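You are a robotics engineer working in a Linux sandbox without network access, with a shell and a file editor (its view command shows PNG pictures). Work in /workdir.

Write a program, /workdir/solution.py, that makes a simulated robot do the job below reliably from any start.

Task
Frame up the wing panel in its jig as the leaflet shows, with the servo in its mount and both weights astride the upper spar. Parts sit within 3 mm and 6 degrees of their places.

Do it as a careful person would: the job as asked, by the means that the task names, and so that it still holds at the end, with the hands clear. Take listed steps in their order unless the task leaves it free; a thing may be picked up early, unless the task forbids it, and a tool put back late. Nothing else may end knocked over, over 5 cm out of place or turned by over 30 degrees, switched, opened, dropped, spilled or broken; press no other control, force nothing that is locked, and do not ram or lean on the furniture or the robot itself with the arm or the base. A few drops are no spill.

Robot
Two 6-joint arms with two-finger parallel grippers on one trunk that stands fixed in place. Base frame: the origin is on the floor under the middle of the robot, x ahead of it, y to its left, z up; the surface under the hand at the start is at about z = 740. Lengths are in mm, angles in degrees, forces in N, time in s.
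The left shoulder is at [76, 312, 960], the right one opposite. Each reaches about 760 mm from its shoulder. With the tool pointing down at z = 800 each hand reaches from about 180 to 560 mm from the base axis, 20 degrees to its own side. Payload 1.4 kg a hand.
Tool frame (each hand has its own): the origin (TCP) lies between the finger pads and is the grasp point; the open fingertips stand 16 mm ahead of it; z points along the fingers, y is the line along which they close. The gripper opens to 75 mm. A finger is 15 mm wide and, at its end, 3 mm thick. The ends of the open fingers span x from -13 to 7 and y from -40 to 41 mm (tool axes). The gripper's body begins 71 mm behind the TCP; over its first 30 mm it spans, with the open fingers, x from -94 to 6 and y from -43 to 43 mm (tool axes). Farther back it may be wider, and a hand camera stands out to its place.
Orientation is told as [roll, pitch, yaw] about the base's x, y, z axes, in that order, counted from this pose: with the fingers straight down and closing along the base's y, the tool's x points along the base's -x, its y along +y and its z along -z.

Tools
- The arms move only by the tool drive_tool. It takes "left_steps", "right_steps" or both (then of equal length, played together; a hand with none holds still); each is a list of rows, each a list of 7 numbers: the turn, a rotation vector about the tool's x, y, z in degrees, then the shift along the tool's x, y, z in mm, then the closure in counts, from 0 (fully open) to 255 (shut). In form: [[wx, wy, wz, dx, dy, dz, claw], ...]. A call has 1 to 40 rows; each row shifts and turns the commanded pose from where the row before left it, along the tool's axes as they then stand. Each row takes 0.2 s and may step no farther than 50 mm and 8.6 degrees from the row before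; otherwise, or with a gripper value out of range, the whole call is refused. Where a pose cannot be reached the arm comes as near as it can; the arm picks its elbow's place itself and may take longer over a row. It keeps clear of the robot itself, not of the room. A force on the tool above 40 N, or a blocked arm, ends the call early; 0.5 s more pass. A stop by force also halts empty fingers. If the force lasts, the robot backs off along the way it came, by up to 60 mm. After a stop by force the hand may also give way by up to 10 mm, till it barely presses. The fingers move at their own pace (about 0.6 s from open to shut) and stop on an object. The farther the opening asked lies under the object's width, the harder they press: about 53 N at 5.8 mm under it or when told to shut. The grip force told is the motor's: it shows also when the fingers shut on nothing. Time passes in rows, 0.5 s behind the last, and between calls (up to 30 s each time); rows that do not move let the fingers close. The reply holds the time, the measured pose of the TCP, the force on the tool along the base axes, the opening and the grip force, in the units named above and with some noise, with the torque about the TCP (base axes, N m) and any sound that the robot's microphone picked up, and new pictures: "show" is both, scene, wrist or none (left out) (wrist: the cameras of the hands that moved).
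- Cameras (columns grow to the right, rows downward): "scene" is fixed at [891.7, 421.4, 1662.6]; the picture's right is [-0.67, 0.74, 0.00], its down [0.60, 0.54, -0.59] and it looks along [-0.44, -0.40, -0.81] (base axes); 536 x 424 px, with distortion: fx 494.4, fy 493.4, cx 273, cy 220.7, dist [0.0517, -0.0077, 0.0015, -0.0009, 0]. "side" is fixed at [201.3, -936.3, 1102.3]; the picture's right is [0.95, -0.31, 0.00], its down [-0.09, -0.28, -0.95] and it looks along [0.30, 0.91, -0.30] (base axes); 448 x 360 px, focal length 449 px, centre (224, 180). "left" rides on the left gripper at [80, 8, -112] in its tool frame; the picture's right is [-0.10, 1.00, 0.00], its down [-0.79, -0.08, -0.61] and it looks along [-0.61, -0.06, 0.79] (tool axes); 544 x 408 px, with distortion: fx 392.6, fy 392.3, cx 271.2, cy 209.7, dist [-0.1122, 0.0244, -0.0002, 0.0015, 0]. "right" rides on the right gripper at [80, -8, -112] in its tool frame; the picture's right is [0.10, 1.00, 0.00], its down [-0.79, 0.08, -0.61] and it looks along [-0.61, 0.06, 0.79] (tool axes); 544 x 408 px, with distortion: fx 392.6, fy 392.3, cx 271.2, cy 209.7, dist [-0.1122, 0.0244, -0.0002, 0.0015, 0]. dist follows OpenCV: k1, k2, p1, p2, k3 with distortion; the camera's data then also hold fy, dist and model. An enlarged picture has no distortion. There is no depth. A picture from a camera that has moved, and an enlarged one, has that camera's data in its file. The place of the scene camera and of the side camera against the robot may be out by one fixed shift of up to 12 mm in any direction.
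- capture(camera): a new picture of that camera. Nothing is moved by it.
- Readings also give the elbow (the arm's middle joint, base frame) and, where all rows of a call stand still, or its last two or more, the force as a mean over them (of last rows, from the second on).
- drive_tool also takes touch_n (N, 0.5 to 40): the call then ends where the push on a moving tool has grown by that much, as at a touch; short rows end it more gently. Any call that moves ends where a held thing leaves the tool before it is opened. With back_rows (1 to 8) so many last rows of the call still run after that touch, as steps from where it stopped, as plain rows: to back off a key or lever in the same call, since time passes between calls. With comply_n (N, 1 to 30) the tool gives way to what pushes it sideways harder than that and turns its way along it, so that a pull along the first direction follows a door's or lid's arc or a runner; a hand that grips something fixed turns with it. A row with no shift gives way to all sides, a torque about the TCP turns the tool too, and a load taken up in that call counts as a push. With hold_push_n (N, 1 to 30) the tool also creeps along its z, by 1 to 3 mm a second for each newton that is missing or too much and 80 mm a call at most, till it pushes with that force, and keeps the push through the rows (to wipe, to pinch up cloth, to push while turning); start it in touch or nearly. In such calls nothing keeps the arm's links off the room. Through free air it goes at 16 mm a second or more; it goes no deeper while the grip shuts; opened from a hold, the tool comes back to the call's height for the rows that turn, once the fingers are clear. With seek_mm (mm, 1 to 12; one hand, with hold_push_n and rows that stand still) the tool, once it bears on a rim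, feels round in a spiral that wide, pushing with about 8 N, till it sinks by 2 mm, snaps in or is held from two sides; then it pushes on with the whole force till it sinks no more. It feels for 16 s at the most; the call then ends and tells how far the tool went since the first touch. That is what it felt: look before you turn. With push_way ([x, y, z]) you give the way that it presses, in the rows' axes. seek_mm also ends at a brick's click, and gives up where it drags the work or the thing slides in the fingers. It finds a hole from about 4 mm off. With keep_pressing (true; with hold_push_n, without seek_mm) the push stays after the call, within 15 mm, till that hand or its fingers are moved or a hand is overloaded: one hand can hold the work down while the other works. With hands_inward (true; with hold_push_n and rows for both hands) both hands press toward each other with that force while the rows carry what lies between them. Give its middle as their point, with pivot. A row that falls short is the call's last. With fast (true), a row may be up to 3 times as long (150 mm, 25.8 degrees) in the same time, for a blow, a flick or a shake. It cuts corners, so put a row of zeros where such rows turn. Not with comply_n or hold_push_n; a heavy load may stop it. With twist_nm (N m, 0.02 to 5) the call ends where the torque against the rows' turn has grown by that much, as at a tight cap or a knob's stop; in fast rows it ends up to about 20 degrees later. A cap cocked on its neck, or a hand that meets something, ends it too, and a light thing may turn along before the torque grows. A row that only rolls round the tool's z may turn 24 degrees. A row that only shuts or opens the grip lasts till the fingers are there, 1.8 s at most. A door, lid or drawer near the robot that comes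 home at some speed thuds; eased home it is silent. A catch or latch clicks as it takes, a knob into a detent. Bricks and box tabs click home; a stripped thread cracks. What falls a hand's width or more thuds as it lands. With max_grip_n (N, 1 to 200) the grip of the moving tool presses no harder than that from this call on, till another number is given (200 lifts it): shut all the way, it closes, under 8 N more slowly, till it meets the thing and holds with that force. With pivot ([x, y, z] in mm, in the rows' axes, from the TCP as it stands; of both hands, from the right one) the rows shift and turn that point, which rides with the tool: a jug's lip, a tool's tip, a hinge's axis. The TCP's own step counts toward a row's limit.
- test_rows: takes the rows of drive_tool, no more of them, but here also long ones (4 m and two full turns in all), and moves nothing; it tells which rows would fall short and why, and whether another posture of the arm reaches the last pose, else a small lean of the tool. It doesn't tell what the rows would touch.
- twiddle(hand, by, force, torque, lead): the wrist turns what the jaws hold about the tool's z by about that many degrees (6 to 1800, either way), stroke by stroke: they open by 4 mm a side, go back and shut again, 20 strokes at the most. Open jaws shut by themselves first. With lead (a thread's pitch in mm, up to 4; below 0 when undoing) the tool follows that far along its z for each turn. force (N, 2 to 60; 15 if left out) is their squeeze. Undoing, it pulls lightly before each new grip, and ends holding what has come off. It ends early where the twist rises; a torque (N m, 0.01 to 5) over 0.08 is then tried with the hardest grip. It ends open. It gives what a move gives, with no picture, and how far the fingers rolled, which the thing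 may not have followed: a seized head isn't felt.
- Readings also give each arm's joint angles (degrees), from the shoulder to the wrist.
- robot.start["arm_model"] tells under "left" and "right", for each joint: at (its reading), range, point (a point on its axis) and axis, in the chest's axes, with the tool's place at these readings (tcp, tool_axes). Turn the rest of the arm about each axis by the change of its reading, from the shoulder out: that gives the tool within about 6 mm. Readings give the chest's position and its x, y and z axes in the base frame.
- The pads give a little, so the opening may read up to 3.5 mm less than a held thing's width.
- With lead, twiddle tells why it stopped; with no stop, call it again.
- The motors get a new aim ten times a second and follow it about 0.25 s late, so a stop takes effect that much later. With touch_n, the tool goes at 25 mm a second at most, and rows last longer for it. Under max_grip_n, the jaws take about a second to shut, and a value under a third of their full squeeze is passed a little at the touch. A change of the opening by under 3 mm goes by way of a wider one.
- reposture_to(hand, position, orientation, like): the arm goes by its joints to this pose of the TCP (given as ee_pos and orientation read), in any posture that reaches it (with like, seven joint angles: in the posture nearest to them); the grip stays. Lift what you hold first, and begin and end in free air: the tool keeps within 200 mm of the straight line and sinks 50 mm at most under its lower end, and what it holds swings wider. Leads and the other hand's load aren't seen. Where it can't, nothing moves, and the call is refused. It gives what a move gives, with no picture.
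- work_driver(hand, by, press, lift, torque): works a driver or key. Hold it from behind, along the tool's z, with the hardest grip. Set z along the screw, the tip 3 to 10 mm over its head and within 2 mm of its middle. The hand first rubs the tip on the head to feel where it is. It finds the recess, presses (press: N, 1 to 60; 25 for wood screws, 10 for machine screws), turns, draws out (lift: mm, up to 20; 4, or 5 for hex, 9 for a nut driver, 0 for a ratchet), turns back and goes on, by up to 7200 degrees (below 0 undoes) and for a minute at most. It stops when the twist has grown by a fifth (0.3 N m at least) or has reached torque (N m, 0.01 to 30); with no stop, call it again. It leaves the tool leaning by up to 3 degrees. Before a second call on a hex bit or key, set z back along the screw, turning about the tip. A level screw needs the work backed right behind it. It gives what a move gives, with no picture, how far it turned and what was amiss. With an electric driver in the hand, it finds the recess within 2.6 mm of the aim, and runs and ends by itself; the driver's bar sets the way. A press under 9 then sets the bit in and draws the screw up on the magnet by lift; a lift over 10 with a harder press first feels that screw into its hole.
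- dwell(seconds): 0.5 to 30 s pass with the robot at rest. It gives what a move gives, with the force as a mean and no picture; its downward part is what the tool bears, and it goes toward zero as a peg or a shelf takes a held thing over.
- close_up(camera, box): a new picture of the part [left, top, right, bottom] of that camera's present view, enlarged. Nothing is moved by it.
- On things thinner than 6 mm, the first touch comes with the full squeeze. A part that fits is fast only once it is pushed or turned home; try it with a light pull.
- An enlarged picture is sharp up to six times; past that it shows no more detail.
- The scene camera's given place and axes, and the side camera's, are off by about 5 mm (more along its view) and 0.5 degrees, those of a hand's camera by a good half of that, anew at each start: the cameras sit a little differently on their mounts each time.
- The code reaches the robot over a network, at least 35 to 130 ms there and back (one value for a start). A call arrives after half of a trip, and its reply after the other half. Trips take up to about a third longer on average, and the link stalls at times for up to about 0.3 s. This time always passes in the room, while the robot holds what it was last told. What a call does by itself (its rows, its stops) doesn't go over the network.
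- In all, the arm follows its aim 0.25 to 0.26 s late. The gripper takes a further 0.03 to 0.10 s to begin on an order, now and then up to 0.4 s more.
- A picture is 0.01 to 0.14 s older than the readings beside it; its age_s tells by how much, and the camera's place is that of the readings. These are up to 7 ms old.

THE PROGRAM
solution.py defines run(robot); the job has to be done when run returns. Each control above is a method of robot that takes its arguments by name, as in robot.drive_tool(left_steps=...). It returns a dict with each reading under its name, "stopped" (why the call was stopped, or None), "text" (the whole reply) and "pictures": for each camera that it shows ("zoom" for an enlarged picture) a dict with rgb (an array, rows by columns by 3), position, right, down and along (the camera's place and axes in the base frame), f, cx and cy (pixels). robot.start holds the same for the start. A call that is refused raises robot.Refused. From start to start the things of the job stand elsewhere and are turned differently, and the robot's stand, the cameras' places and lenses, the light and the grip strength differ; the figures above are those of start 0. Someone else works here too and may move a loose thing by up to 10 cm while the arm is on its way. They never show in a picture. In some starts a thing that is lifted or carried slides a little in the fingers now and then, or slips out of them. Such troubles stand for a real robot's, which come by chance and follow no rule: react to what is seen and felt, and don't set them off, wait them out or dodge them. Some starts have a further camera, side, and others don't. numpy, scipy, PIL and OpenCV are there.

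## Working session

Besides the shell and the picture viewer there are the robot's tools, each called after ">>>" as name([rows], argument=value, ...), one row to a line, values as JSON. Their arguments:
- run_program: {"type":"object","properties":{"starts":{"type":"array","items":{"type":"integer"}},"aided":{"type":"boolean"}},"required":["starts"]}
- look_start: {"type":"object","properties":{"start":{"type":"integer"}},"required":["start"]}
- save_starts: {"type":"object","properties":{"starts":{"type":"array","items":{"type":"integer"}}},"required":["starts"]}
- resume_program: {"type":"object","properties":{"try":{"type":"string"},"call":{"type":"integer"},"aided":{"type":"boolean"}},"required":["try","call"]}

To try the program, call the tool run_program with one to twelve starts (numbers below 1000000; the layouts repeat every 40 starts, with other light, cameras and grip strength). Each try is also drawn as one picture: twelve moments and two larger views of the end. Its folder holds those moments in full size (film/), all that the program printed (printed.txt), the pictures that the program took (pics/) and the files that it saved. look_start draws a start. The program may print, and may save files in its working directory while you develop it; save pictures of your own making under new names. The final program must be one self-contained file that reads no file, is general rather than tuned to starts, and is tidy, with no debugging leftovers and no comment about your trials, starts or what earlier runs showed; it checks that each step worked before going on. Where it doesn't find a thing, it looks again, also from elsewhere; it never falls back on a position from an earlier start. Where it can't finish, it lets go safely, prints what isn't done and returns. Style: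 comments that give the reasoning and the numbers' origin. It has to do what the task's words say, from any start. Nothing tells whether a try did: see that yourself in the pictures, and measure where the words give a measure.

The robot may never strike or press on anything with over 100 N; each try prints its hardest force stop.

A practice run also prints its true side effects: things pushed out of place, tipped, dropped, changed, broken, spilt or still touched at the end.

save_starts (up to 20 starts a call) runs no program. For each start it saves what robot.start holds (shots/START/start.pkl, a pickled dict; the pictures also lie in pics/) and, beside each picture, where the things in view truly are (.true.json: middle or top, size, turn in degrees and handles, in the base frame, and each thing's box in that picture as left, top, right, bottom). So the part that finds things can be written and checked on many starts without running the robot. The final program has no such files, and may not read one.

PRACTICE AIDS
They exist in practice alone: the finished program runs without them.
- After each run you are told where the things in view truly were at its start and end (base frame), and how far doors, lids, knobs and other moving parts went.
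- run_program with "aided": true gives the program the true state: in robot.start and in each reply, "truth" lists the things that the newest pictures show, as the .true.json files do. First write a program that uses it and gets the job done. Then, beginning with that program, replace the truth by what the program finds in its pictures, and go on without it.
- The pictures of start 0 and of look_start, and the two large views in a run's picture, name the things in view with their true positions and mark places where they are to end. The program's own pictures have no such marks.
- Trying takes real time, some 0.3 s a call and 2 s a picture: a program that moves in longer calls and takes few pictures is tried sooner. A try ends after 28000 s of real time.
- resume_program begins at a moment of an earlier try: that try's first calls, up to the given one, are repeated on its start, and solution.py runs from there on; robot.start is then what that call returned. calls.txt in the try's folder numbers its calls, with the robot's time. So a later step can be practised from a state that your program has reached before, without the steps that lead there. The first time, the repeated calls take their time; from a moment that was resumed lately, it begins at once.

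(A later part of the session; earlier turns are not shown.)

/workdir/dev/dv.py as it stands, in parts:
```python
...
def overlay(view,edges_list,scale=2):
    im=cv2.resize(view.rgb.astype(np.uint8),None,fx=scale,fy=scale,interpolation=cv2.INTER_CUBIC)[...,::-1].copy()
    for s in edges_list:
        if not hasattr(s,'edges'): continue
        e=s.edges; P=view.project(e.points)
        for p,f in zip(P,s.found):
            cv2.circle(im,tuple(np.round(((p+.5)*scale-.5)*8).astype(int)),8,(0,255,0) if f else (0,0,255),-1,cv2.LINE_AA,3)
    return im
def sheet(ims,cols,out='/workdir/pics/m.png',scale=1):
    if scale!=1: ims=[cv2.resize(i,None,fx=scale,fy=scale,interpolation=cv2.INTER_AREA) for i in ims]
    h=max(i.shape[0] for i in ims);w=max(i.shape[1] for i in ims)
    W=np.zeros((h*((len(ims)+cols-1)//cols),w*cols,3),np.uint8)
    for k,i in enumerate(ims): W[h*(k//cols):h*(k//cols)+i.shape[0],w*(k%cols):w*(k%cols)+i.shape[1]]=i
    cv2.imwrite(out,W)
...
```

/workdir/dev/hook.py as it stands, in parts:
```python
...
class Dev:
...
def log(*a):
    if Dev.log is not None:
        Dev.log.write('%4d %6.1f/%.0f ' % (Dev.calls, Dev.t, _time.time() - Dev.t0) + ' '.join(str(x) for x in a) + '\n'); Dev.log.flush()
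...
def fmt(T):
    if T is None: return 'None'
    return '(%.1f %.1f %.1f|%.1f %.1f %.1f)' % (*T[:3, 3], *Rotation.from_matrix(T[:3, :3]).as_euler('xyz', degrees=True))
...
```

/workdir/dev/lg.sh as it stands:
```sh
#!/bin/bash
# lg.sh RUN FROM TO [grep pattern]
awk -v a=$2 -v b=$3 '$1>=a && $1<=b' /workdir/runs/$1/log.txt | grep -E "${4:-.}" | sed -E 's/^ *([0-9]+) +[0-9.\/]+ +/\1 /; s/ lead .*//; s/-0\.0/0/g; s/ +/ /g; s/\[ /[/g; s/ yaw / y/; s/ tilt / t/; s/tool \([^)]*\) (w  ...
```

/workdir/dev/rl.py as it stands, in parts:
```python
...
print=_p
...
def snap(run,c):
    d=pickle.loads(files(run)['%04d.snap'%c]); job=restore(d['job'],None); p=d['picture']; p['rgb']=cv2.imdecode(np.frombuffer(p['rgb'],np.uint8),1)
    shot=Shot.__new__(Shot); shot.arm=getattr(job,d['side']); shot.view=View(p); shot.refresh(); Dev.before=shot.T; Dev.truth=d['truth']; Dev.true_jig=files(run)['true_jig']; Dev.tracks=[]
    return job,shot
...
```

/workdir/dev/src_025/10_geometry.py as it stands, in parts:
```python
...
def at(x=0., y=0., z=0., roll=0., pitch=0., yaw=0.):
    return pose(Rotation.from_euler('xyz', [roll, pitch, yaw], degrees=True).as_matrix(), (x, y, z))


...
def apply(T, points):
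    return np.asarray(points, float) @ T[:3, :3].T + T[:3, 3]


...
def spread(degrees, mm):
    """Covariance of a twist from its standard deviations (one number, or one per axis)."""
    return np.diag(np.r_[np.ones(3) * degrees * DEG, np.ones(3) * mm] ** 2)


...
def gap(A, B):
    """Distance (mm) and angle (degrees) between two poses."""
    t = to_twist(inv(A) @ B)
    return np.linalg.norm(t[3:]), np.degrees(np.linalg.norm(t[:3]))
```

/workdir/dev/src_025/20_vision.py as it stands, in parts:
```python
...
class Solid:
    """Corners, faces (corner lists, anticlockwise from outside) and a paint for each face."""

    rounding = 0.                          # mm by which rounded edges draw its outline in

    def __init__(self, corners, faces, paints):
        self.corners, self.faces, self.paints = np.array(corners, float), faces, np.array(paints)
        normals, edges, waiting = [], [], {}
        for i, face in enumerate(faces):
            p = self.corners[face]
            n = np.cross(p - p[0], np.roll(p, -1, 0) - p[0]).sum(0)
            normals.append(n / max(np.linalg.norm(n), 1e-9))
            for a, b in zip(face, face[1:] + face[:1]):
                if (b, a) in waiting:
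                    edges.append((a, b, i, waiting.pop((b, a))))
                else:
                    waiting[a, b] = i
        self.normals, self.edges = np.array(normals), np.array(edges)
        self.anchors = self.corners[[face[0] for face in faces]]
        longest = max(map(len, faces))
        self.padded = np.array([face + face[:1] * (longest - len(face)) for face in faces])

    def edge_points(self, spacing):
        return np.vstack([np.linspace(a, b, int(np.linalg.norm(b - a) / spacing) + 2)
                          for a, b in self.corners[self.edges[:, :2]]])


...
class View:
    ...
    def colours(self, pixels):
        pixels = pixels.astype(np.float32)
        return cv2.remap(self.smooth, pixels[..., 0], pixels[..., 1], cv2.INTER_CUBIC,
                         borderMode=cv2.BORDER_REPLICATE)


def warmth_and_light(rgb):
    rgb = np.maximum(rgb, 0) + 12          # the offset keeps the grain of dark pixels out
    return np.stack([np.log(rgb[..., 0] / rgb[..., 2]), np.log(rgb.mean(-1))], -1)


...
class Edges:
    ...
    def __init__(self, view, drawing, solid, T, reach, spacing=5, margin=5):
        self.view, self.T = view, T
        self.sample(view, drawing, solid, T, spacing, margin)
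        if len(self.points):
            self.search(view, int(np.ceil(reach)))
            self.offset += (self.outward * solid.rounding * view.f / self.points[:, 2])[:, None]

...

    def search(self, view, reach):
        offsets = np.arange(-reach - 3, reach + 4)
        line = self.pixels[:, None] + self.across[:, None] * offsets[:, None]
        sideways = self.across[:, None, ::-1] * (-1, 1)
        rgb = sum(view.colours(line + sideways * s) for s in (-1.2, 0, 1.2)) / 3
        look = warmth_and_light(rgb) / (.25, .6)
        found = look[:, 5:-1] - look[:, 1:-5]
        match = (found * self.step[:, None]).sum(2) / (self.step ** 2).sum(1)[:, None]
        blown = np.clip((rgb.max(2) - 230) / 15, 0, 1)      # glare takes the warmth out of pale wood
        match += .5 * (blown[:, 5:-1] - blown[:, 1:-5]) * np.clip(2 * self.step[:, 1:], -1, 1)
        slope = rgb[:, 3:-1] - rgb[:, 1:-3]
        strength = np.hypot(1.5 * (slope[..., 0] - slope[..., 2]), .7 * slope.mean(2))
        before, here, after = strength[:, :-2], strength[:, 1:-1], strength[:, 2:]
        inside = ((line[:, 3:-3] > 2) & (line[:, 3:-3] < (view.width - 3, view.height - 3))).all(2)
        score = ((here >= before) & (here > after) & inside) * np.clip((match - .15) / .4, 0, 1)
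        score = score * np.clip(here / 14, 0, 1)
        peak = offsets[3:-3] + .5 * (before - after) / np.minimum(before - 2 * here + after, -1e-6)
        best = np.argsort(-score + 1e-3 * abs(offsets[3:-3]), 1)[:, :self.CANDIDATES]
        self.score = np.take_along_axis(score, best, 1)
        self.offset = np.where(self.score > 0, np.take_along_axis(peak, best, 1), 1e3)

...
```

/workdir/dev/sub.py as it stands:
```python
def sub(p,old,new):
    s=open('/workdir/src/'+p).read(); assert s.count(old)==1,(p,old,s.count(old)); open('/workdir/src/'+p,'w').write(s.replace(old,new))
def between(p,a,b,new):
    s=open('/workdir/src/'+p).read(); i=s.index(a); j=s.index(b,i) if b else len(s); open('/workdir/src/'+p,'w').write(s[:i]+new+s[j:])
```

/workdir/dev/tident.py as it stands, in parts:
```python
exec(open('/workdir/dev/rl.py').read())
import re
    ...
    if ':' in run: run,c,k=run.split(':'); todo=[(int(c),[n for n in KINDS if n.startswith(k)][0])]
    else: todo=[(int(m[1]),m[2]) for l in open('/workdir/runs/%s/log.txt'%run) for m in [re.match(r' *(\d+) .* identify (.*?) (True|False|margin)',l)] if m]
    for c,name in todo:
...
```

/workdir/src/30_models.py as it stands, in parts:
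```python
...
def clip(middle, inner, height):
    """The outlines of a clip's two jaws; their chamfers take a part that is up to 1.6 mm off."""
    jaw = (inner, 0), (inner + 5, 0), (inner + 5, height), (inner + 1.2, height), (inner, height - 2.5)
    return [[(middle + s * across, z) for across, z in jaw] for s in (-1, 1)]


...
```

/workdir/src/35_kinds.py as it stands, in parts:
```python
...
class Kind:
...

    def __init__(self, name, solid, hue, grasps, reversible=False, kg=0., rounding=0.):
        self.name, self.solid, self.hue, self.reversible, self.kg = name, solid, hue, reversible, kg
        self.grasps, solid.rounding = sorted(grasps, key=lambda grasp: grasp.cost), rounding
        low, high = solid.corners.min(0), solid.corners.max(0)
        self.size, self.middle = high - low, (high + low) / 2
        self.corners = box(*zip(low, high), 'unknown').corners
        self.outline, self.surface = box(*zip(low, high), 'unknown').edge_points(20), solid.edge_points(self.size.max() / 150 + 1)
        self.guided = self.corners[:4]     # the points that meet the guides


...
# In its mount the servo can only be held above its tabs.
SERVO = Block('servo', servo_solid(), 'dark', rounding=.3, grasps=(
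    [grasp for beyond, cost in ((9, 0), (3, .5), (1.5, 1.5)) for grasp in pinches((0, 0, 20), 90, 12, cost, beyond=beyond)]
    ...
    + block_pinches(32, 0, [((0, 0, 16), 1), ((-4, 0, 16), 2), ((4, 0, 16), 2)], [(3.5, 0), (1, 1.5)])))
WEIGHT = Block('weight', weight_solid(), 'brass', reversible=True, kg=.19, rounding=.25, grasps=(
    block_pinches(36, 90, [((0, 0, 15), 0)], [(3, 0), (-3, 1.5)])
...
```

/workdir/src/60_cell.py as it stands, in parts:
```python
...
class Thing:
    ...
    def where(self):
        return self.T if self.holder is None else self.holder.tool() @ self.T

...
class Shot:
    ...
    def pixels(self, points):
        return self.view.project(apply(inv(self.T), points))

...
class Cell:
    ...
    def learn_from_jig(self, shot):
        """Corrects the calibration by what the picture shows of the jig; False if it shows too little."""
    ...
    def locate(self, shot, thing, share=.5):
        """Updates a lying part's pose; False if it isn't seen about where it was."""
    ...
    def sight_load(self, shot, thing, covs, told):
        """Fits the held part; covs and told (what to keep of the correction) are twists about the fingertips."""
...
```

View /workdir/pics/m.png

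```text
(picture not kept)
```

```bash
cd /workdir; dev/lg.sh 026_start42 504 509 'play'; dev/lg.sh 026_start42 820 900 'PLAN|PRINT|FIND|TEXT|load|is_home|NUDGE|locate|play r 3 ' | sed -E 's/TRUE.*//' | cut -c1-150 | head -40; echo; dev/lg.sh 026_start41 255 330 'identify|PLAN|PRINT|FIND|locate' | cut -c1-170 | head -24
```

```text
505 play r 3 tool (-215.0 -99.7 7.0|3.4 28.5 0.4) w 28.6 F [0.1 -0.5 0.4] 
507 play r 43 w 0.1 F [-0.1 -0.5 1. ] held (-149.8 -2.3 38.3|-0.6 -90.0 90.6)
820 locate r servo T 0.96 74 [71|66] (-148.2 -4.1 -7.7|-128.1 -89.2 -141.9) 
822 locate r servo T 1.00 82 [82|71] (-148.9 -1.2 -7.7|-117.0 -89.1 -153.6) 
823 play r 3 tool (-149.7 -32.1 5.3|-0.7 -50.2 91.4) w 22.1 F [1.1 -1.9 -0.1] 
824 play r 3 tool (-149.4 -32.7 5.5|-0.7 -50.3 91.2) w 48.0 F [-0.3 -0.5 -0.1] 
824 PRINT the fingers did not close on the servo
825 PLAN servo right tip [1.3 0. 13.8] from (-149.3 -26.5 4.8|-1.0 -40.4 90.0) to (-150.0 -113.6 15.5|0.0 33.0 -90.0) cost 5.7 final False open 48 48
827 locate r servo T 0.96 79 [76|65] (-149.5 -1.9 -7.7|-104.7 -89.1 -163.6) 
829 locate r servo T 0.93 70 [65|59] (-149.1 -3.3 -7.7|-105.6 -89.0 -162.4) 
830 play r 3 tool (-149.9 -28.0 5.0|-0.8 -40.0 92.3) w 30.1 F [-2.8 0.1 -0.6] 
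833 load own T 1.00 47 (-151.0 -108.3 38.6|-0.2 -16.8 -91.0) slid [-0.6 0.4 0.1] 
834 load side T 0.82 114 [89|84] (-151.0 -108.0 34.8|-0.2 -19.3 -91.0) slid [-2.5 -1.4 3.7] 
836 load own T 0.94 46 (-150.8 -108.6 -5.5|-0.2 -17.0 -89.7) slid [-0.6 0.4 0.1] 
838 play r 3 tool (-149.2 -116.4 17.2|-0.8 36.2 -89.9) w 47.8 F [0.2 -0.4 -0.3] 
840 locate l servo T 0.82 132 [65|104] (-147.3 -115.1 -15.3|1.2 -4.9 -85.0) 
842 locate r servo T 0.86 93 [-83|78] (-146.1 -111.0 -19.3|-0.4 0.5 -89.9) 
842 PLAN servo right tip [0. 0. 18.5] from (-147.4 -111.4 15.3|0.5 0.4 0.1) to (5.0 -20.5 40.2|0.0 0.0 90.0) cost 2.2 final T open 28 28
844 locate r servo T 0.84 70 [37|57] (-148.7 -109.7 -13.9|0.2 0.9 -89.4) 
846 locate r servo T 0.81 77 [59|47] (-148.8 -109.6 -13.9|0.2 1.0 -89.6) 
847 play r 3 tool (-149.8 -110.4 19.8|0.8 -0.3 0.5) w 11.3 F [3.4 0.6 0.9] 
850 load own T 0.75 49 (4.6 -17.7 37.1|-0.3 -0.3 0.3) slid [0.2 -0.1 0.3] 
851 load side False 0.00 0 [-0|-0] (4.6 -17.7 37.1|-0.3 -0.3 0.3) slid [0. -0. 0.] 
853 load own T 0.69 41 (6.4 -17.6 25.0|0 -0.2 0.3) slid [0.1 -0. 0.1] 
858 load own T 0.98 52 (6.3 -19.5 5.8|-0.2 -0.5 0.2) slid [0.4 -0.1 0.1] 
859 load side False 0.57 8 [2|-2] (6.3 -19.5 5.8|-0.2 -0.5 0.2) slid [0. -0. 0.] 
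859 is_home -> T
860 play r 3 tool (6.3 -19.8 39.1|0.1 -0.1 90.2) w 28.1 F [-1. 0.3 -0.8] 
862 locate l servo False 0.71 27 [16|7] (6.3 -19.5 5.8|-0.2 -0.5 0.2) 
865 locate r servo T 0.90 78 [69|40] (5.9 -18.1 5.4|0.6 -0.1 0.6) 
865 PLAN weight left tip [-0. -1. 12.2] from (-77.9 285.5 12.6|-0.3 -20.4 -13.5) to (-25.0 100.9 44.7|0.0 -20.0 -90.0) cost 1.4 final T open 52 52
870 locate l weight T 1.00 86 [86|86] (-72.0 284.0 -13.7|-0.9 0.4 76.1) 
872 locate l weight T 0.99 94 [93|95] (-72.1 283.9 -13.8|-0.8 0.5 76.0) 
875 load own T 0.75 51 (-22.0 95.1 40.5|0.1 -0.1 -0.7) slid [0.5 0.6 -0.9] 
876 load side T 0.88 67 [58|58] (-22.0 94.9 40.9|1.5 -0.1 -0.7) slid [1.4 -0.6 -0.1] 
878 load own T 0.77 54 (-23.3 94.6 27.4|0.0 -1.0 1.1) slid [-0.9 -0.1 -0.7] 
882 load own T 0.89 41 (-24.5 96.7 18.1|0.2 0.9 -0.4) slid [-0.1 0.1 -0.6] 
883 load side T 0.73 35 [22|22] (-24.5 97.4 17.8|0.4 0.9 -0.4) slid [0.2 0.7 0. ] 
883 is_home -> T
886 locate r weight T 0.92 77 [70|69] (-25.1 95.9 18.1|0.8 -0.2 -0.7) 
886 PLAN weight left tip [-0. -1.5 12.4] from (-191.9 276.6 11.3|0.0 -30.2 -62.7) to (-150.0 -7.2 11.5|0.0 -30.0 -90.0) cost 1.6 final False open 52 5
888 locate l weight T 0.94 82 [77|76] (-190.2 269.8 -13.9|-0.4 0.3 27.2) 

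267 locate r balsa rib T 0.90 112 [99|80] (-0.5 76.0 -0.1|0.1 0 -0.1) TRUE [0. 76. 14.] y-90.0 t0 off [0.5 0. 0.3]
267 FIND
277 identify leading edge margin 0.72 0.66 144 (73.6 -504.1 -25.8|0.0 -3.3 -76.4) TRUE [79. -502. -20.] y13.0 t0 off [5.5 1.7 -0.5]
279 identify leading edge margin 0.14 0.67 156 (72.5 -505.6 -25.6|-0.2 0.5 103.5) TRUE [79. -502. -20.] y13.0 t0 off [6.6 3.6 -0.7]
281 identify leading edge margin 0.00 0.50 40 None 
281 PLAN none leading edge (73.6 -504.1 -25.8|0.0 -3.3 -76.4)
281 PRINT no hand can grip the leading edge as it seems to lie
282 FIND
300 identify leading edge margin 0.18 0.65 140 (73.4 -504.8 -25.9|0 -3.3 -76.5) TRUE [79. -502. -20.] y13.0 t0 off [5.7 2.4 -0.4]
302 identify leading edge margin 0.10 0.62 152 (71.3 -503.3 -25.5|0.1 -2.1 -76.6) TRUE [79. -502. -20.] y13.0 t0 off [7.8 1.1 -0.8]
304 identify leading edge margin 0.00 0.52 49 None 
304 PLAN none leading edge (73.4 -504.8 -25.9|0 -3.3 -76.5)
304 PRINT no hand can grip the leading edge as it seems to lie
305 FIND
323 identify leading edge margin 0.27 0.66 146 (73.9 -504.4 -25.3|-0.2 -3.2 -76.7) TRUE [79. -502. -20.] y13.0 t0 off [5.2 2.1 -1. ]
325 identify leading edge margin 1.01 0.98 243 (75.5 -505.0 -25.7|0.1 -1.4 103.1) TRUE [79. -502. -20.] y13.0 t0 off [3.5 3.2 -0.6]
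325 PLAN leading edge right tip [0. 95. 3.] from (-26.0 -529.1 -9.4|1.7 -29.9 12.3) to (-14.0 -180.3 43.7|0 -30.0 90.0) cost 14.5 final False open 20.0 28.0
327 locate r leading edge T 0.43 49 (76.9 -502.6 -23.9|0.0 -0.8 103.0) TRUE [79. -502. -20.] y13.0 t0 off [2.1 0.7 -2.4]
329 locate r leading edge T 0.47 46 (77.5 -501.6 -23.4|-0.1 -0.2 103.2) TRUE [79. -502. -20.] y13.0 t0 off [1.5 -0.4 -2.9]
```

```bash
cd /workdir; cp -r src dev/src_026; cat dev/sub.py; cat > dev/replay.py <<'E'
"""replay.py RUN[:from-to] ... kinds=weight,servo what=locate,load  : re-runs logged block sightings with the present code"""
exec(open('/workdir/dev/rl.py').read())
import re
opt=dict(a.split('=') for a in sys.argv[1:] if '=' in a); kinds=opt.get('kinds','weight,servo').split(','); what=opt.get('what','locate,load').split(',')
def parse(s):
    v=[float(x) for x in re.split(r'[ |]',s)]; return at(*v)
ims=[];stats=[]
for run in [a for a in sys.argv[1:] if '=' not in a]:
    lo,hi=0,9999
    if ':' in run: run,r=run.split(':'); lo,hi=map(int,r.split('-')) if '-' in r else (int(r),)*2
    mode=''; name=''; dest=None
    for l in open('/workdir/runs/%s/log.txt'%run):
        m=re.match(r' *(\d+) +\S+ +(.*)',l)
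        if not m: continue
        c,t=int(m[1]),m[2]
        if t.split()[0] in ('PICK','CHECK','FIND'): mode=t.split()[0]
        if t.startswith('PLAN'): name=t.split()[1]
        if not lo<=c<=hi: continue
        m=re.match(r'locate . (\w+) (True|False) (\S+) (\d+) \S* \((.*?)\)',t)
        if m and 'locate' in what and m[1] in kinds and mode!='CHECK':
            job,shot=snap(run,c); shot.sees_jig=job.learn_from_jig(shot); old=parse(m[5])
            th=min((x for x in job.things if x.kind.name==m[1] and x.T is not None),key=lambda x:gap(x.T,old)[0]); T0=th.T; ok=job.locate(shot,th,.35); s=Dev.sighting; new=th.T; tag='loc'
        else:
            m=re.match(r'load (own|side) (True|False) (\S+) (\d+) \S* ?\((.*?)\)',t)
            if not(m and 'load' in what and name in kinds): continue
            job,shot=snap(run,c); shot.sees_jig=job.learn_from_jig(shot); old=parse(m[5]); th=[x for x in job.things if x.holder][0]; across=np.array([1,0,1,0,1,0]); T0=th.where()
            if m[1]=='own': ok=job.sight_load(shot,th,[spread([th.kind.SKEW,2,th.kind.SKEW],[1.5,.5,1.5])],across)
            else: ok=job.sight_load(shot,th,[spread([.1,d,.1],[mm,.15,mm]) for d,mm in ((1.5,1.2),(8,5))],1-across)
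            s=Dev.sighting; new=th.where(); tag=m[1]
        d=(np.linalg.norm(apply(new,th.kind.middle)-apply(old,th.kind.middle)),gap(old,new)[1]); stats.append((tag,th.kind.name,float(m[3]),s.share,*d))
        if d[0]>float(opt.get('over',1.2)) or d[1]>3 or str(bool(ok))!=m[2] or hi<9999:
            print(run[-2:],c,tag,th.kind.name,'jig' if shot.sees_jig else '---','old',m[2][0],m[3],m[4],'(%s)'%m[5],'new',str(bool(ok))[0],'%.2f %d'%(s.share,s.count),Dev.alt,fmt(new),'was',fmt(T0))
            im=overlay(shot.view,[s],1); P=shot.pixels(apply(new,th.kind.middle)); x,y=np.clip(P-(100,100),0,(im.shape[1]-200,im.shape[0]-200)).astype(int)
            im=overlay(shot.view,[s],2)[2*y:2*y+400,2*x:2*x+400].copy(); cv2.putText(im,'%s %d'%(run[-2:],c),(5,22),0,.7,(0,255,255),2); ims.append(im)
for k in sorted({s[:2] for s in stats}):
    a=np.array([s[2:] for s in stats if s[:2]==k]); print(k,len(a),'share old/new',a[:,:2].mean(0),'median shift',np.median(a[:,2:],0))
if ims: sheet(ims[:16],4)
E
python3 - <<'E'
exec(open('/workdir/dev/sub.py').read())
sub('20_vision.py',"""    rounding = 0.                          # mm by which rounded edges draw its outline in
""","""    rounding = 0.                          # mm by which rounded edges draw its outline in
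    gloss = 0.                             # what an edge of unexpected colours counts for: faces may mirror the lamps
""")
sub('20_vision.py',"self.search(view, int(np.ceil(reach)))","self.search(view, int(np.ceil(reach)), solid.gloss)")
between('20_vision.py',"    def search(self, view, reach):","        peak = offsets","""    def search(self, view, reach, gloss):
        def contrast(change):
            return np.hypot(1.5 * (change[..., 0] - change[..., 2]), .7 * change.mean(2))

        offsets = np.arange(-reach - 3, reach + 4)
        line = self.pixels[:, None] + self.across[:, None] * offsets[:, None]
        sideways = self.across[:, None, ::-1] * (-1, 1)
        lines = [view.colours(line + sideways * s) for s in (-1.2, 0, 1.2)]
        rgb = sum(lines) / 3
        look = warmth_and_light(rgb) / (.25, .6)
        found = look[:, 5:-1] - look[:, 1:-5]
        match = (found * self.step[:, None]).sum(2) / (self.step ** 2).sum(1)[:, None]
        blown = np.clip((rgb.max(2) - 230) / 15, 0, 1)      # glare takes the warmth out of pale wood
        match += .5 * (blown[:, 5:-1] - blown[:, 1:-5]) * np.clip(2 * self.step[:, 1:], -1, 1)
        strength = contrast(rgb[:, 3:-1] - rgb[:, 1:-3])
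        before, here, after = strength[:, :-2], strength[:, 1:-1], strength[:, 2:]
        inside = ((line[:, 3:-3] > 2) & (line[:, 3:-3] < (view.width - 3, view.height - 3))).all(2)
        expected = np.clip((match - .15) / .4, 0, 1) * np.clip(here / 14, 0, 1)
        parallel = np.clip((here - 2 * contrast(lines[2] - lines[0])[:, 3:-3] - 6) / 12, 0, 1)
        score = ((here >= before) & (here > after) & inside) * np.maximum(expected, gloss * parallel)
""")
sub('35_kinds.py',"reversible=False, kg=0., rounding=0.):","reversible=False, kg=0., rounding=0., gloss=0.):")
sub('35_kinds.py',"self.grasps, solid.rounding = sorted(grasps, key=lambda grasp: grasp.cost), rounding","self.grasps, solid.rounding, solid.gloss = sorted(grasps, key=lambda grasp: grasp.cost), rounding, gloss")
sub('35_kinds.py',"rounding=.3, grasps","rounding=.3, gloss=.45, grasps")
sub('35_kinds.py',"rounding=.25, grasps","rounding=.25, gloss=.45, grasps")
E
sed -n '/def search/,/def jacobian/p' src/20_vision.py | tail -8
time python3 dev/replay.py 026_start40:460-470 026_start44:565-577 026_start42:500-506 026_start42:604-608
```

```text
def sub(p,old,new):
    s=open('/workdir/src/'+p).read(); assert s.count(old)==1,(p,old,s.count(old)); open('/workdir/src/'+p,'w').write(s.replace(old,new))
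def between(p,a,b,new):
    s=open('/workdir/src/'+p).read(); i=s.index(a); j=s.index(b,i) if b else len(s); open('/workdir/src/'+p,'w').write(s[:i]+new+s[j:])
        parallel = np.clip((here - 2 * contrast(lines[2] - lines[0])[:, 3:-3] - 6) / 12, 0, 1)
        score = ((here >= before) & (here > after) & inside) * np.maximum(expected, gloss * parallel)
        peak = offsets[3:-3] + .5 * (before - after) / np.minimum(before - 2 * here + after, -1e-6)
        best = np.argsort(-score + 1e-3 * abs(offsets[3:-3]), 1)[:, :self.CANDIDATES]
        self.score = np.take_along_axis(score, best, 1)
        self.offset = np.where(self.score > 0, np.take_along_axis(peak, best, 1), 1e3)

    def jacobian(self):
40 463 loc weight jig old F 0.28 12 (-213.7 103.6 -19.0|-9.6 16.3 139.2) new T 0.93 42 [39|37] (-214.9 103.0 -18.9|-6.8 18.0 139.9) was (-213.7 103.6 -19.0|-9.6 16.3 139.2)
40 466 loc weight jig old T 0.90 72 (-215.6 106.8 -19.1|-10.6 13.2 140.3) new T 0.98 79 [77|60] (-215.6 106.8 -19.2|-10.6 13.2 140.3) was (-213.7 103.6 -19.0|-9.6 16.3 139.2)
40 468 loc weight jig old T 0.49 25 (-216.3 104.4 -18.7|-7.4 13.0 140.3) new T 0.93 42 [39|46] (-215.9 104.0 -18.7|-7.5 14.3 139.8) was (-215.6 106.8 -19.1|-10.6 13.2 140.3)
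40 470 loc weight --- old F 0.34 19 (-216.3 104.4 -18.7|-7.4 13.0 140.3) new T 0.90 57 [51|53] (-215.4 103.0 -18.1|-5.4 13.5 140.5) was (-216.3 104.4 -18.7|-7.4 13.0 140.3)
44 566 own weight jig old T 0.92 49 (-24.9 -133.0 18.0|0.1 0.1 -179.7) new T 0.92 49  (-24.9 -133.0 18.0|0.1 0.1 -179.7) was (-25.0 -133.0 18.0|0.1 -0.0 -179.8)
44 567 side weight jig old T 0.73 33 (-24.9 -137.2 9.6|12.4 0.1 -179.7) new T 0.93 41 [38|34] (-24.9 -133.7 17.7|-0.0 0.1 -179.7) was (-24.9 -133.0 18.0|0.1 0.1 -179.7)
44 569 own weight jig old F 0.36 16 (-26.9 -132.0 12.1|-0.2 -0.8 179.7) new F 0.42 18  (-26.9 -132.0 12.1|-0.2 -0.8 179.7) was (-26.9 -132.0 12.1|-0.2 -0.8 179.7)
44 570 side weight jig old T 0.84 27 (-26.8 -129.7 21.2|-13.8 -0.8 179.7) new T 0.84 27 [-27|22] (-26.8 -129.7 21.2|-13.8 -0.8 179.7) was (-26.9 -132.0 12.1|-0.2 -0.8 179.7)
44 572 own weight jig old T 0.89 59 (-25.9 -133.1 32.1|-0.1 0.2 179.5) new T 0.97 64  (-25.9 -133.1 32.1|-0.1 0.1 179.5) was (-25.9 -133.1 32.1|-0.1 0.0 179.8)
44 575 own weight jig old T 0.96 51 (-25.5 -132.8 17.9|0.1 -0.6 -179.8) new T 0.96 51  (-25.5 -132.8 17.9|0.1 -0.6 -179.9) was (-25.4 -132.8 17.9|0.1 -0.3 -179.7)
44 576 side weight jig old T 0.81 35 (-25.5 -136.4 9.4|11.9 -0.5 -179.9) new T 0.95 42 [40|20] (-25.5 -133.1 17.9|1.1 -0.6 -179.8) was (-25.5 -132.8 17.9|0.1 -0.6 -179.8)
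42 502 loc servo --- old T 0.55 42 (-204.7 -99.2 -11.3|18.0 -81.0 -19.1) new T 0.67 37 [19|24] (-201.9 -101.4 -20.0|126.2 -87.4 -131.5) was (-203.5 -101.9 -20.0|70.3 -88.9 -74.4)
42 504 loc servo --- old T 0.43 29 (-203.1 -100.3 -10.8|25.9 -79.6 -28.5) new T 0.93 56 [5|52] (-201.2 -99.9 -25.3|162.0 -86.0 -166.6) was (-204.7 -99.2 -11.3|18.0 -81.0 -19.1)
42 604 loc servo --- old T 0.67 44 (-205.3 -99.7 -10.3|-13.4 -80.4 11.5) new T 0.70 37 [21|27] (-202.3 -101.1 -19.6|110.3 -87.6 -116.0) was (-203.9 -101.6 -19.9|61.7 -88.7 -66.0)
42 606 loc servo --- old T 0.43 29 (-202.9 -101.8 -8.0|-23.6 -81.5 21.8) new T 0.62 45 [18|7] (-203.1 -101.6 -6.9|-21.5 -81.0 20.4) was (-205.3 -99.7 -10.3|-13.4 -80.4 11.5)
42 608 loc servo --- old F 0.35 24 (-202.9 -101.8 -8.0|-23.6 -81.5 21.8) new T 0.62 44 [17|-2] (-203.4 -102.2 -6.6|-35.4 -81.5 33.5) was (-202.9 -101.8 -8.0|-23.6 -81.5 21.8)
('loc', 'servo') 5 share old/new [0.49 0.71] median shift [11.49 11.03]
('loc', 'weight') 4 share old/new [0.5  0.94] median shift [0.65 1.73]
('own', 'weight') 4 share old/new [0.78 0.82] median shift [0.03 0.06]
('side', 'weight') 3 share old/new [0.79 0.91] median shift [ 8.47 10.84]
real	0m3.833s
user	0m3.019s
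sys	0m0.764s
```

```bash
cd /workdir; time python3 dev/replay.py $(ls runs | grep ^026_) 2>&1 | grep -v '^40 4[6-9]\|^40 5' | cut -c1-210 | tail -45
```

```text
hook:76: UserWarning: Gimbal lock detected. Setting third angle to zero since it is not possible to uniquely determine all angles.
42 502 loc servo --- old T 0.55 42 (-204.7 -99.2 -11.3|18.0 -81.0 -19.1) new T 0.67 37 [19|24] (-201.9 -101.4 -20.0|126.2 -87.4 -131.5) was (-203.5 -101.9 -20.0|70.3 -88.9 -74.4)
42 504 loc servo --- old T 0.43 29 (-203.1 -100.3 -10.8|25.9 -79.6 -28.5) new T 0.93 56 [5|52] (-201.2 -99.9 -25.3|162.0 -86.0 -166.6) was (-204.7 -99.2 -11.3|18.0 -81.0 -19.1)
42 604 loc servo --- old T 0.67 44 (-205.3 -99.7 -10.3|-13.4 -80.4 11.5) new T 0.70 37 [21|27] (-202.3 -101.1 -19.6|110.3 -87.6 -116.0) was (-203.9 -101.6 -19.9|61.7 -88.7 -66.0)
42 606 loc servo --- old T 0.43 29 (-202.9 -101.8 -8.0|-23.6 -81.5 21.8) new T 0.62 45 [18|7] (-203.1 -101.6 -6.9|-21.5 -81.0 20.4) was (-205.3 -99.7 -10.3|-13.4 -80.4 11.5)
42 608 loc servo --- old F 0.35 24 (-202.9 -101.8 -8.0|-23.6 -81.5 21.8) new T 0.62 44 [17|-2] (-203.4 -102.2 -6.6|-35.4 -81.5 33.5) was (-202.9 -101.8 -8.0|-23.6 -81.5 21.8)
42 611 loc servo jig old F 0.56 50 (-202.9 -101.8 -8.0|-23.6 -81.5 21.8) new T 0.46 25 [-4|1] (-204.9 -101.0 -8.9|-21.5 -80.5 18.9) was (-202.9 -101.8 -8.0|-23.6 -81.5 21.8)
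42 700 loc servo --- old T 0.72 49 (-205.4 -99.0 -10.3|2.6 -81.1 -3.5) new T 0.70 37 [21|30] (-202.4 -101.2 -19.8|123.9 -88.1 -129.3) was (-203.8 -101.9 -19.8|60.1 -88.7 -64.3)
42 704 loc servo --- old T 0.40 27 (-203.1 -100.4 -10.4|2.3 -80.7 -7.4) new T 0.98 57 [0|56] (-201.5 -100.9 -23.6|-150.7 -85.6 145.5) was (-203.0 -99.6 -9.9|1.0 -81.4 -4.3)
42 806 loc servo --- old T 0.55 38 (-202.4 -100.6 -19.7|-105.3 -89.3 100.3) new T 0.76 51 [35|32] (-202.1 -100.8 -21.2|17.6 -89.3 -22.3) was (-202.5 -100.1 -19.4|136.8 -88.6 -141.6)
44 567 side weight jig old T 0.73 33 (-24.9 -137.2 9.6|12.4 0.1 -179.7) new T 0.93 41 [38|34] (-24.9 -133.7 17.7|-0.0 0.1 -179.7) was (-24.9 -133.0 18.0|0.1 0.1 -179.7)
44 576 side weight jig old T 0.81 35 (-25.5 -136.4 9.4|11.9 -0.5 -179.9) new T 0.95 42 [40|20] (-25.5 -133.1 17.9|1.1 -0.6 -179.8) was (-25.5 -132.8 17.9|0.1 -0.6 -179.8)
44 578 own weight jig old F 0.49 23 (-27.1 -133.0 11.3|-0.1 -0.6 180.0) new T 0.53 25  (-27.3 -133.0 11.3|-0.1 -0.8 179.5) was (-27.1 -133.0 11.3|-0.1 -0.6 180.0)
44 585 side weight jig old T 0.81 35 (-24.9 -135.8 9.1|12.3 0.5 -179.3) new T 0.98 42 [41|8] (-24.8 -133.0 18.2|3.0 0.6 -179.4) was (-24.8 -132.4 17.8|0.0 0.6 -179.4)
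44 587 own weight jig old T 0.61 33 (-27.0 -135.1 11.4|0.4 -1.2 179.5) new F 0.49 27  (-27.2 -135.1 11.4|0.4 -1.6 179.4) was (-27.2 -135.1 11.4|0.4 -1.6 179.4)
44 588 side weight jig old T 0.58 26 (-27.0 -140.8 15.7|23.1 -1.3 179.7) new T 0.52 23 [-15|2] (-27.1 -138.0 8.6|10.4 -1.2 179.6) was (-27.0 -135.1 11.4|0.4 -1.2 179.5)
44 593 side weight jig old F 0.44 24 (-25.9 -133.0 17.9|-0.1 -0.1 -179.5) new T 0.64 48 [-20|21] (-25.9 -132.8 31.1|-3.5 -0.1 -179.5) was (-25.9 -133.0 17.9|-0.1 -0.1 -179.5)
44 604 side weight jig old T 0.81 26 (-24.5 -129.4 23.6|-20.9 0.1 -179.8) new T 0.65 51 [24|21] (-24.5 -130.8 27.0|-3.8 0.1 -179.8) was (-24.5 -132.1 26.2|-0.4 0.1 -179.8)
44 607 side weight jig old T 0.75 30 (-25.3 -141.2 9.3|14.1 -0.1 179.7) new T 0.93 43 [40|40] (-25.3 -136.8 17.7|0.1 -0.2 179.7) was (-25.3 -137.1 18.4|1.1 -0.2 179.7)
44 617 side weight jig old T 0.76 32 (-23.3 -137.9 9.3|12.3 0.5 -179.8) new T 0.95 40 [38|22] (-23.4 -134.6 17.8|0.7 0.6 -179.8) was (-23.4 -134.3 18.3|0.2 0.6 -179.8)
44 621 own weight jig old F 0.43 23 (-27.0 -134.9 10.8|0.4 -0.7 179.9) new T 0.50 27  (-26.6 -134.9 10.8|0.4 0.1 -180.0) was (-27.0 -134.9 10.8|0.4 -0.7 179.9)
44 622 side weight jig old T 0.85 22 (-26.8 -132.3 19.6|-14.5 -0.7 179.9) new T 0.90 26 [-11|23] (-26.8 -132.9 20.3|-10.8 -0.7 179.9) was (-27.0 -134.9 10.8|0.4 -0.7 179.9)
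44 625 side weight jig old T 0.74 32 (-23.6 -137.9 9.1|11.8 -0.1 179.6) new T 0.98 44 [43|21] (-23.6 -134.8 18.4|3.0 -0.2 179.6) was (-23.6 -134.6 18.0|0.2 -0.2 179.6)
44 631 own weight jig old F 0.36 19 (-27.2 -136.5 9.9|0.8 -0.8 180.0) new T 0.50 27  (-27.4 -136.5 9.9|0.8 -0.8 179.0) was (-27.2 -136.5 9.9|0.8 -0.8 180.0)
44 661 side weight jig old T 0.79 33 (-24.9 -135.9 9.5|12.2 0.4 -179.5) new T 0.95 40 [38|36] (-24.9 -132.6 17.7|-0.1 0.4 -179.5) was (-24.9 -132.4 17.8|0.1 0.4 -179.5)
44 672 side weight jig old T 0.75 30 (-25.3 -137.1 9.1|12.4 0.4 -179.0) new T 0.95 38 [36|30] (-25.4 -134.0 17.6|1.0 0.5 -179.1) was (-25.4 -133.2 17.9|-0.1 0.5 -179.1)
44 675 side weight jig old T 0.87 20 (-26.7 -132.2 20.5|-11.0 -1.1 179.2) new T 0.85 23 [-18|19] (-26.7 -131.9 19.8|-14.1 -1.1 179.2) was (-26.9 -134.0 10.8|0.2 -1.1 179.2)
44 680 side weight jig old T 0.76 31 (-25.2 -136.8 9.1|11.8 0.3 -179.5) new T 0.93 39 [36|11] (-25.2 -133.8 17.4|0.2 0.3 -179.5) was (-25.2 -133.2 17.9|0.2 0.3 -179.5)
44 690 side weight jig old T 0.95 18 (-25.1 -133.8 16.7|0.1 -0.1 180.0) new T 0.95 42 [40|19] (-25.1 -132.8 17.6|-0.3 -0.1 180.0) was (-25.1 -133.0 18.1|0.0 -0.1 180.0)
46 465 loc servo --- old T 0.55 48 (-221.6 34.6 -26.3|-1.4 0.6 -45.9) new T 0.75 65 [43|50] (-221.3 35.4 -27.4|-0.5 1.4 -46.4) was (-221.6 34.3 -26.3|-1.4 0.9 -46.8)
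('loc', 'servo') 41 share old/new [0.71 0.79] median shift [0.12 0.2 ]
('loc', 'weight') 92 share old/new [0.81 0.92] median shift [0.06 0.07]
('own', 'servo') 78 share old/new [0.8  0.85] median shift [0.06 0.21]
('own', 'weight') 117 share old/new [0.76 0.84] median shift [0.06 0.12]
('side', 'servo') 55 share old/new [0.61 0.68] median shift [0.09 0.12]
('side', 'weight') 76 share old/new [0.81 0.92] median shift [0.08 0.12]
real	0m52.910s
user	0m50.287s
sys	0m2.654s
```

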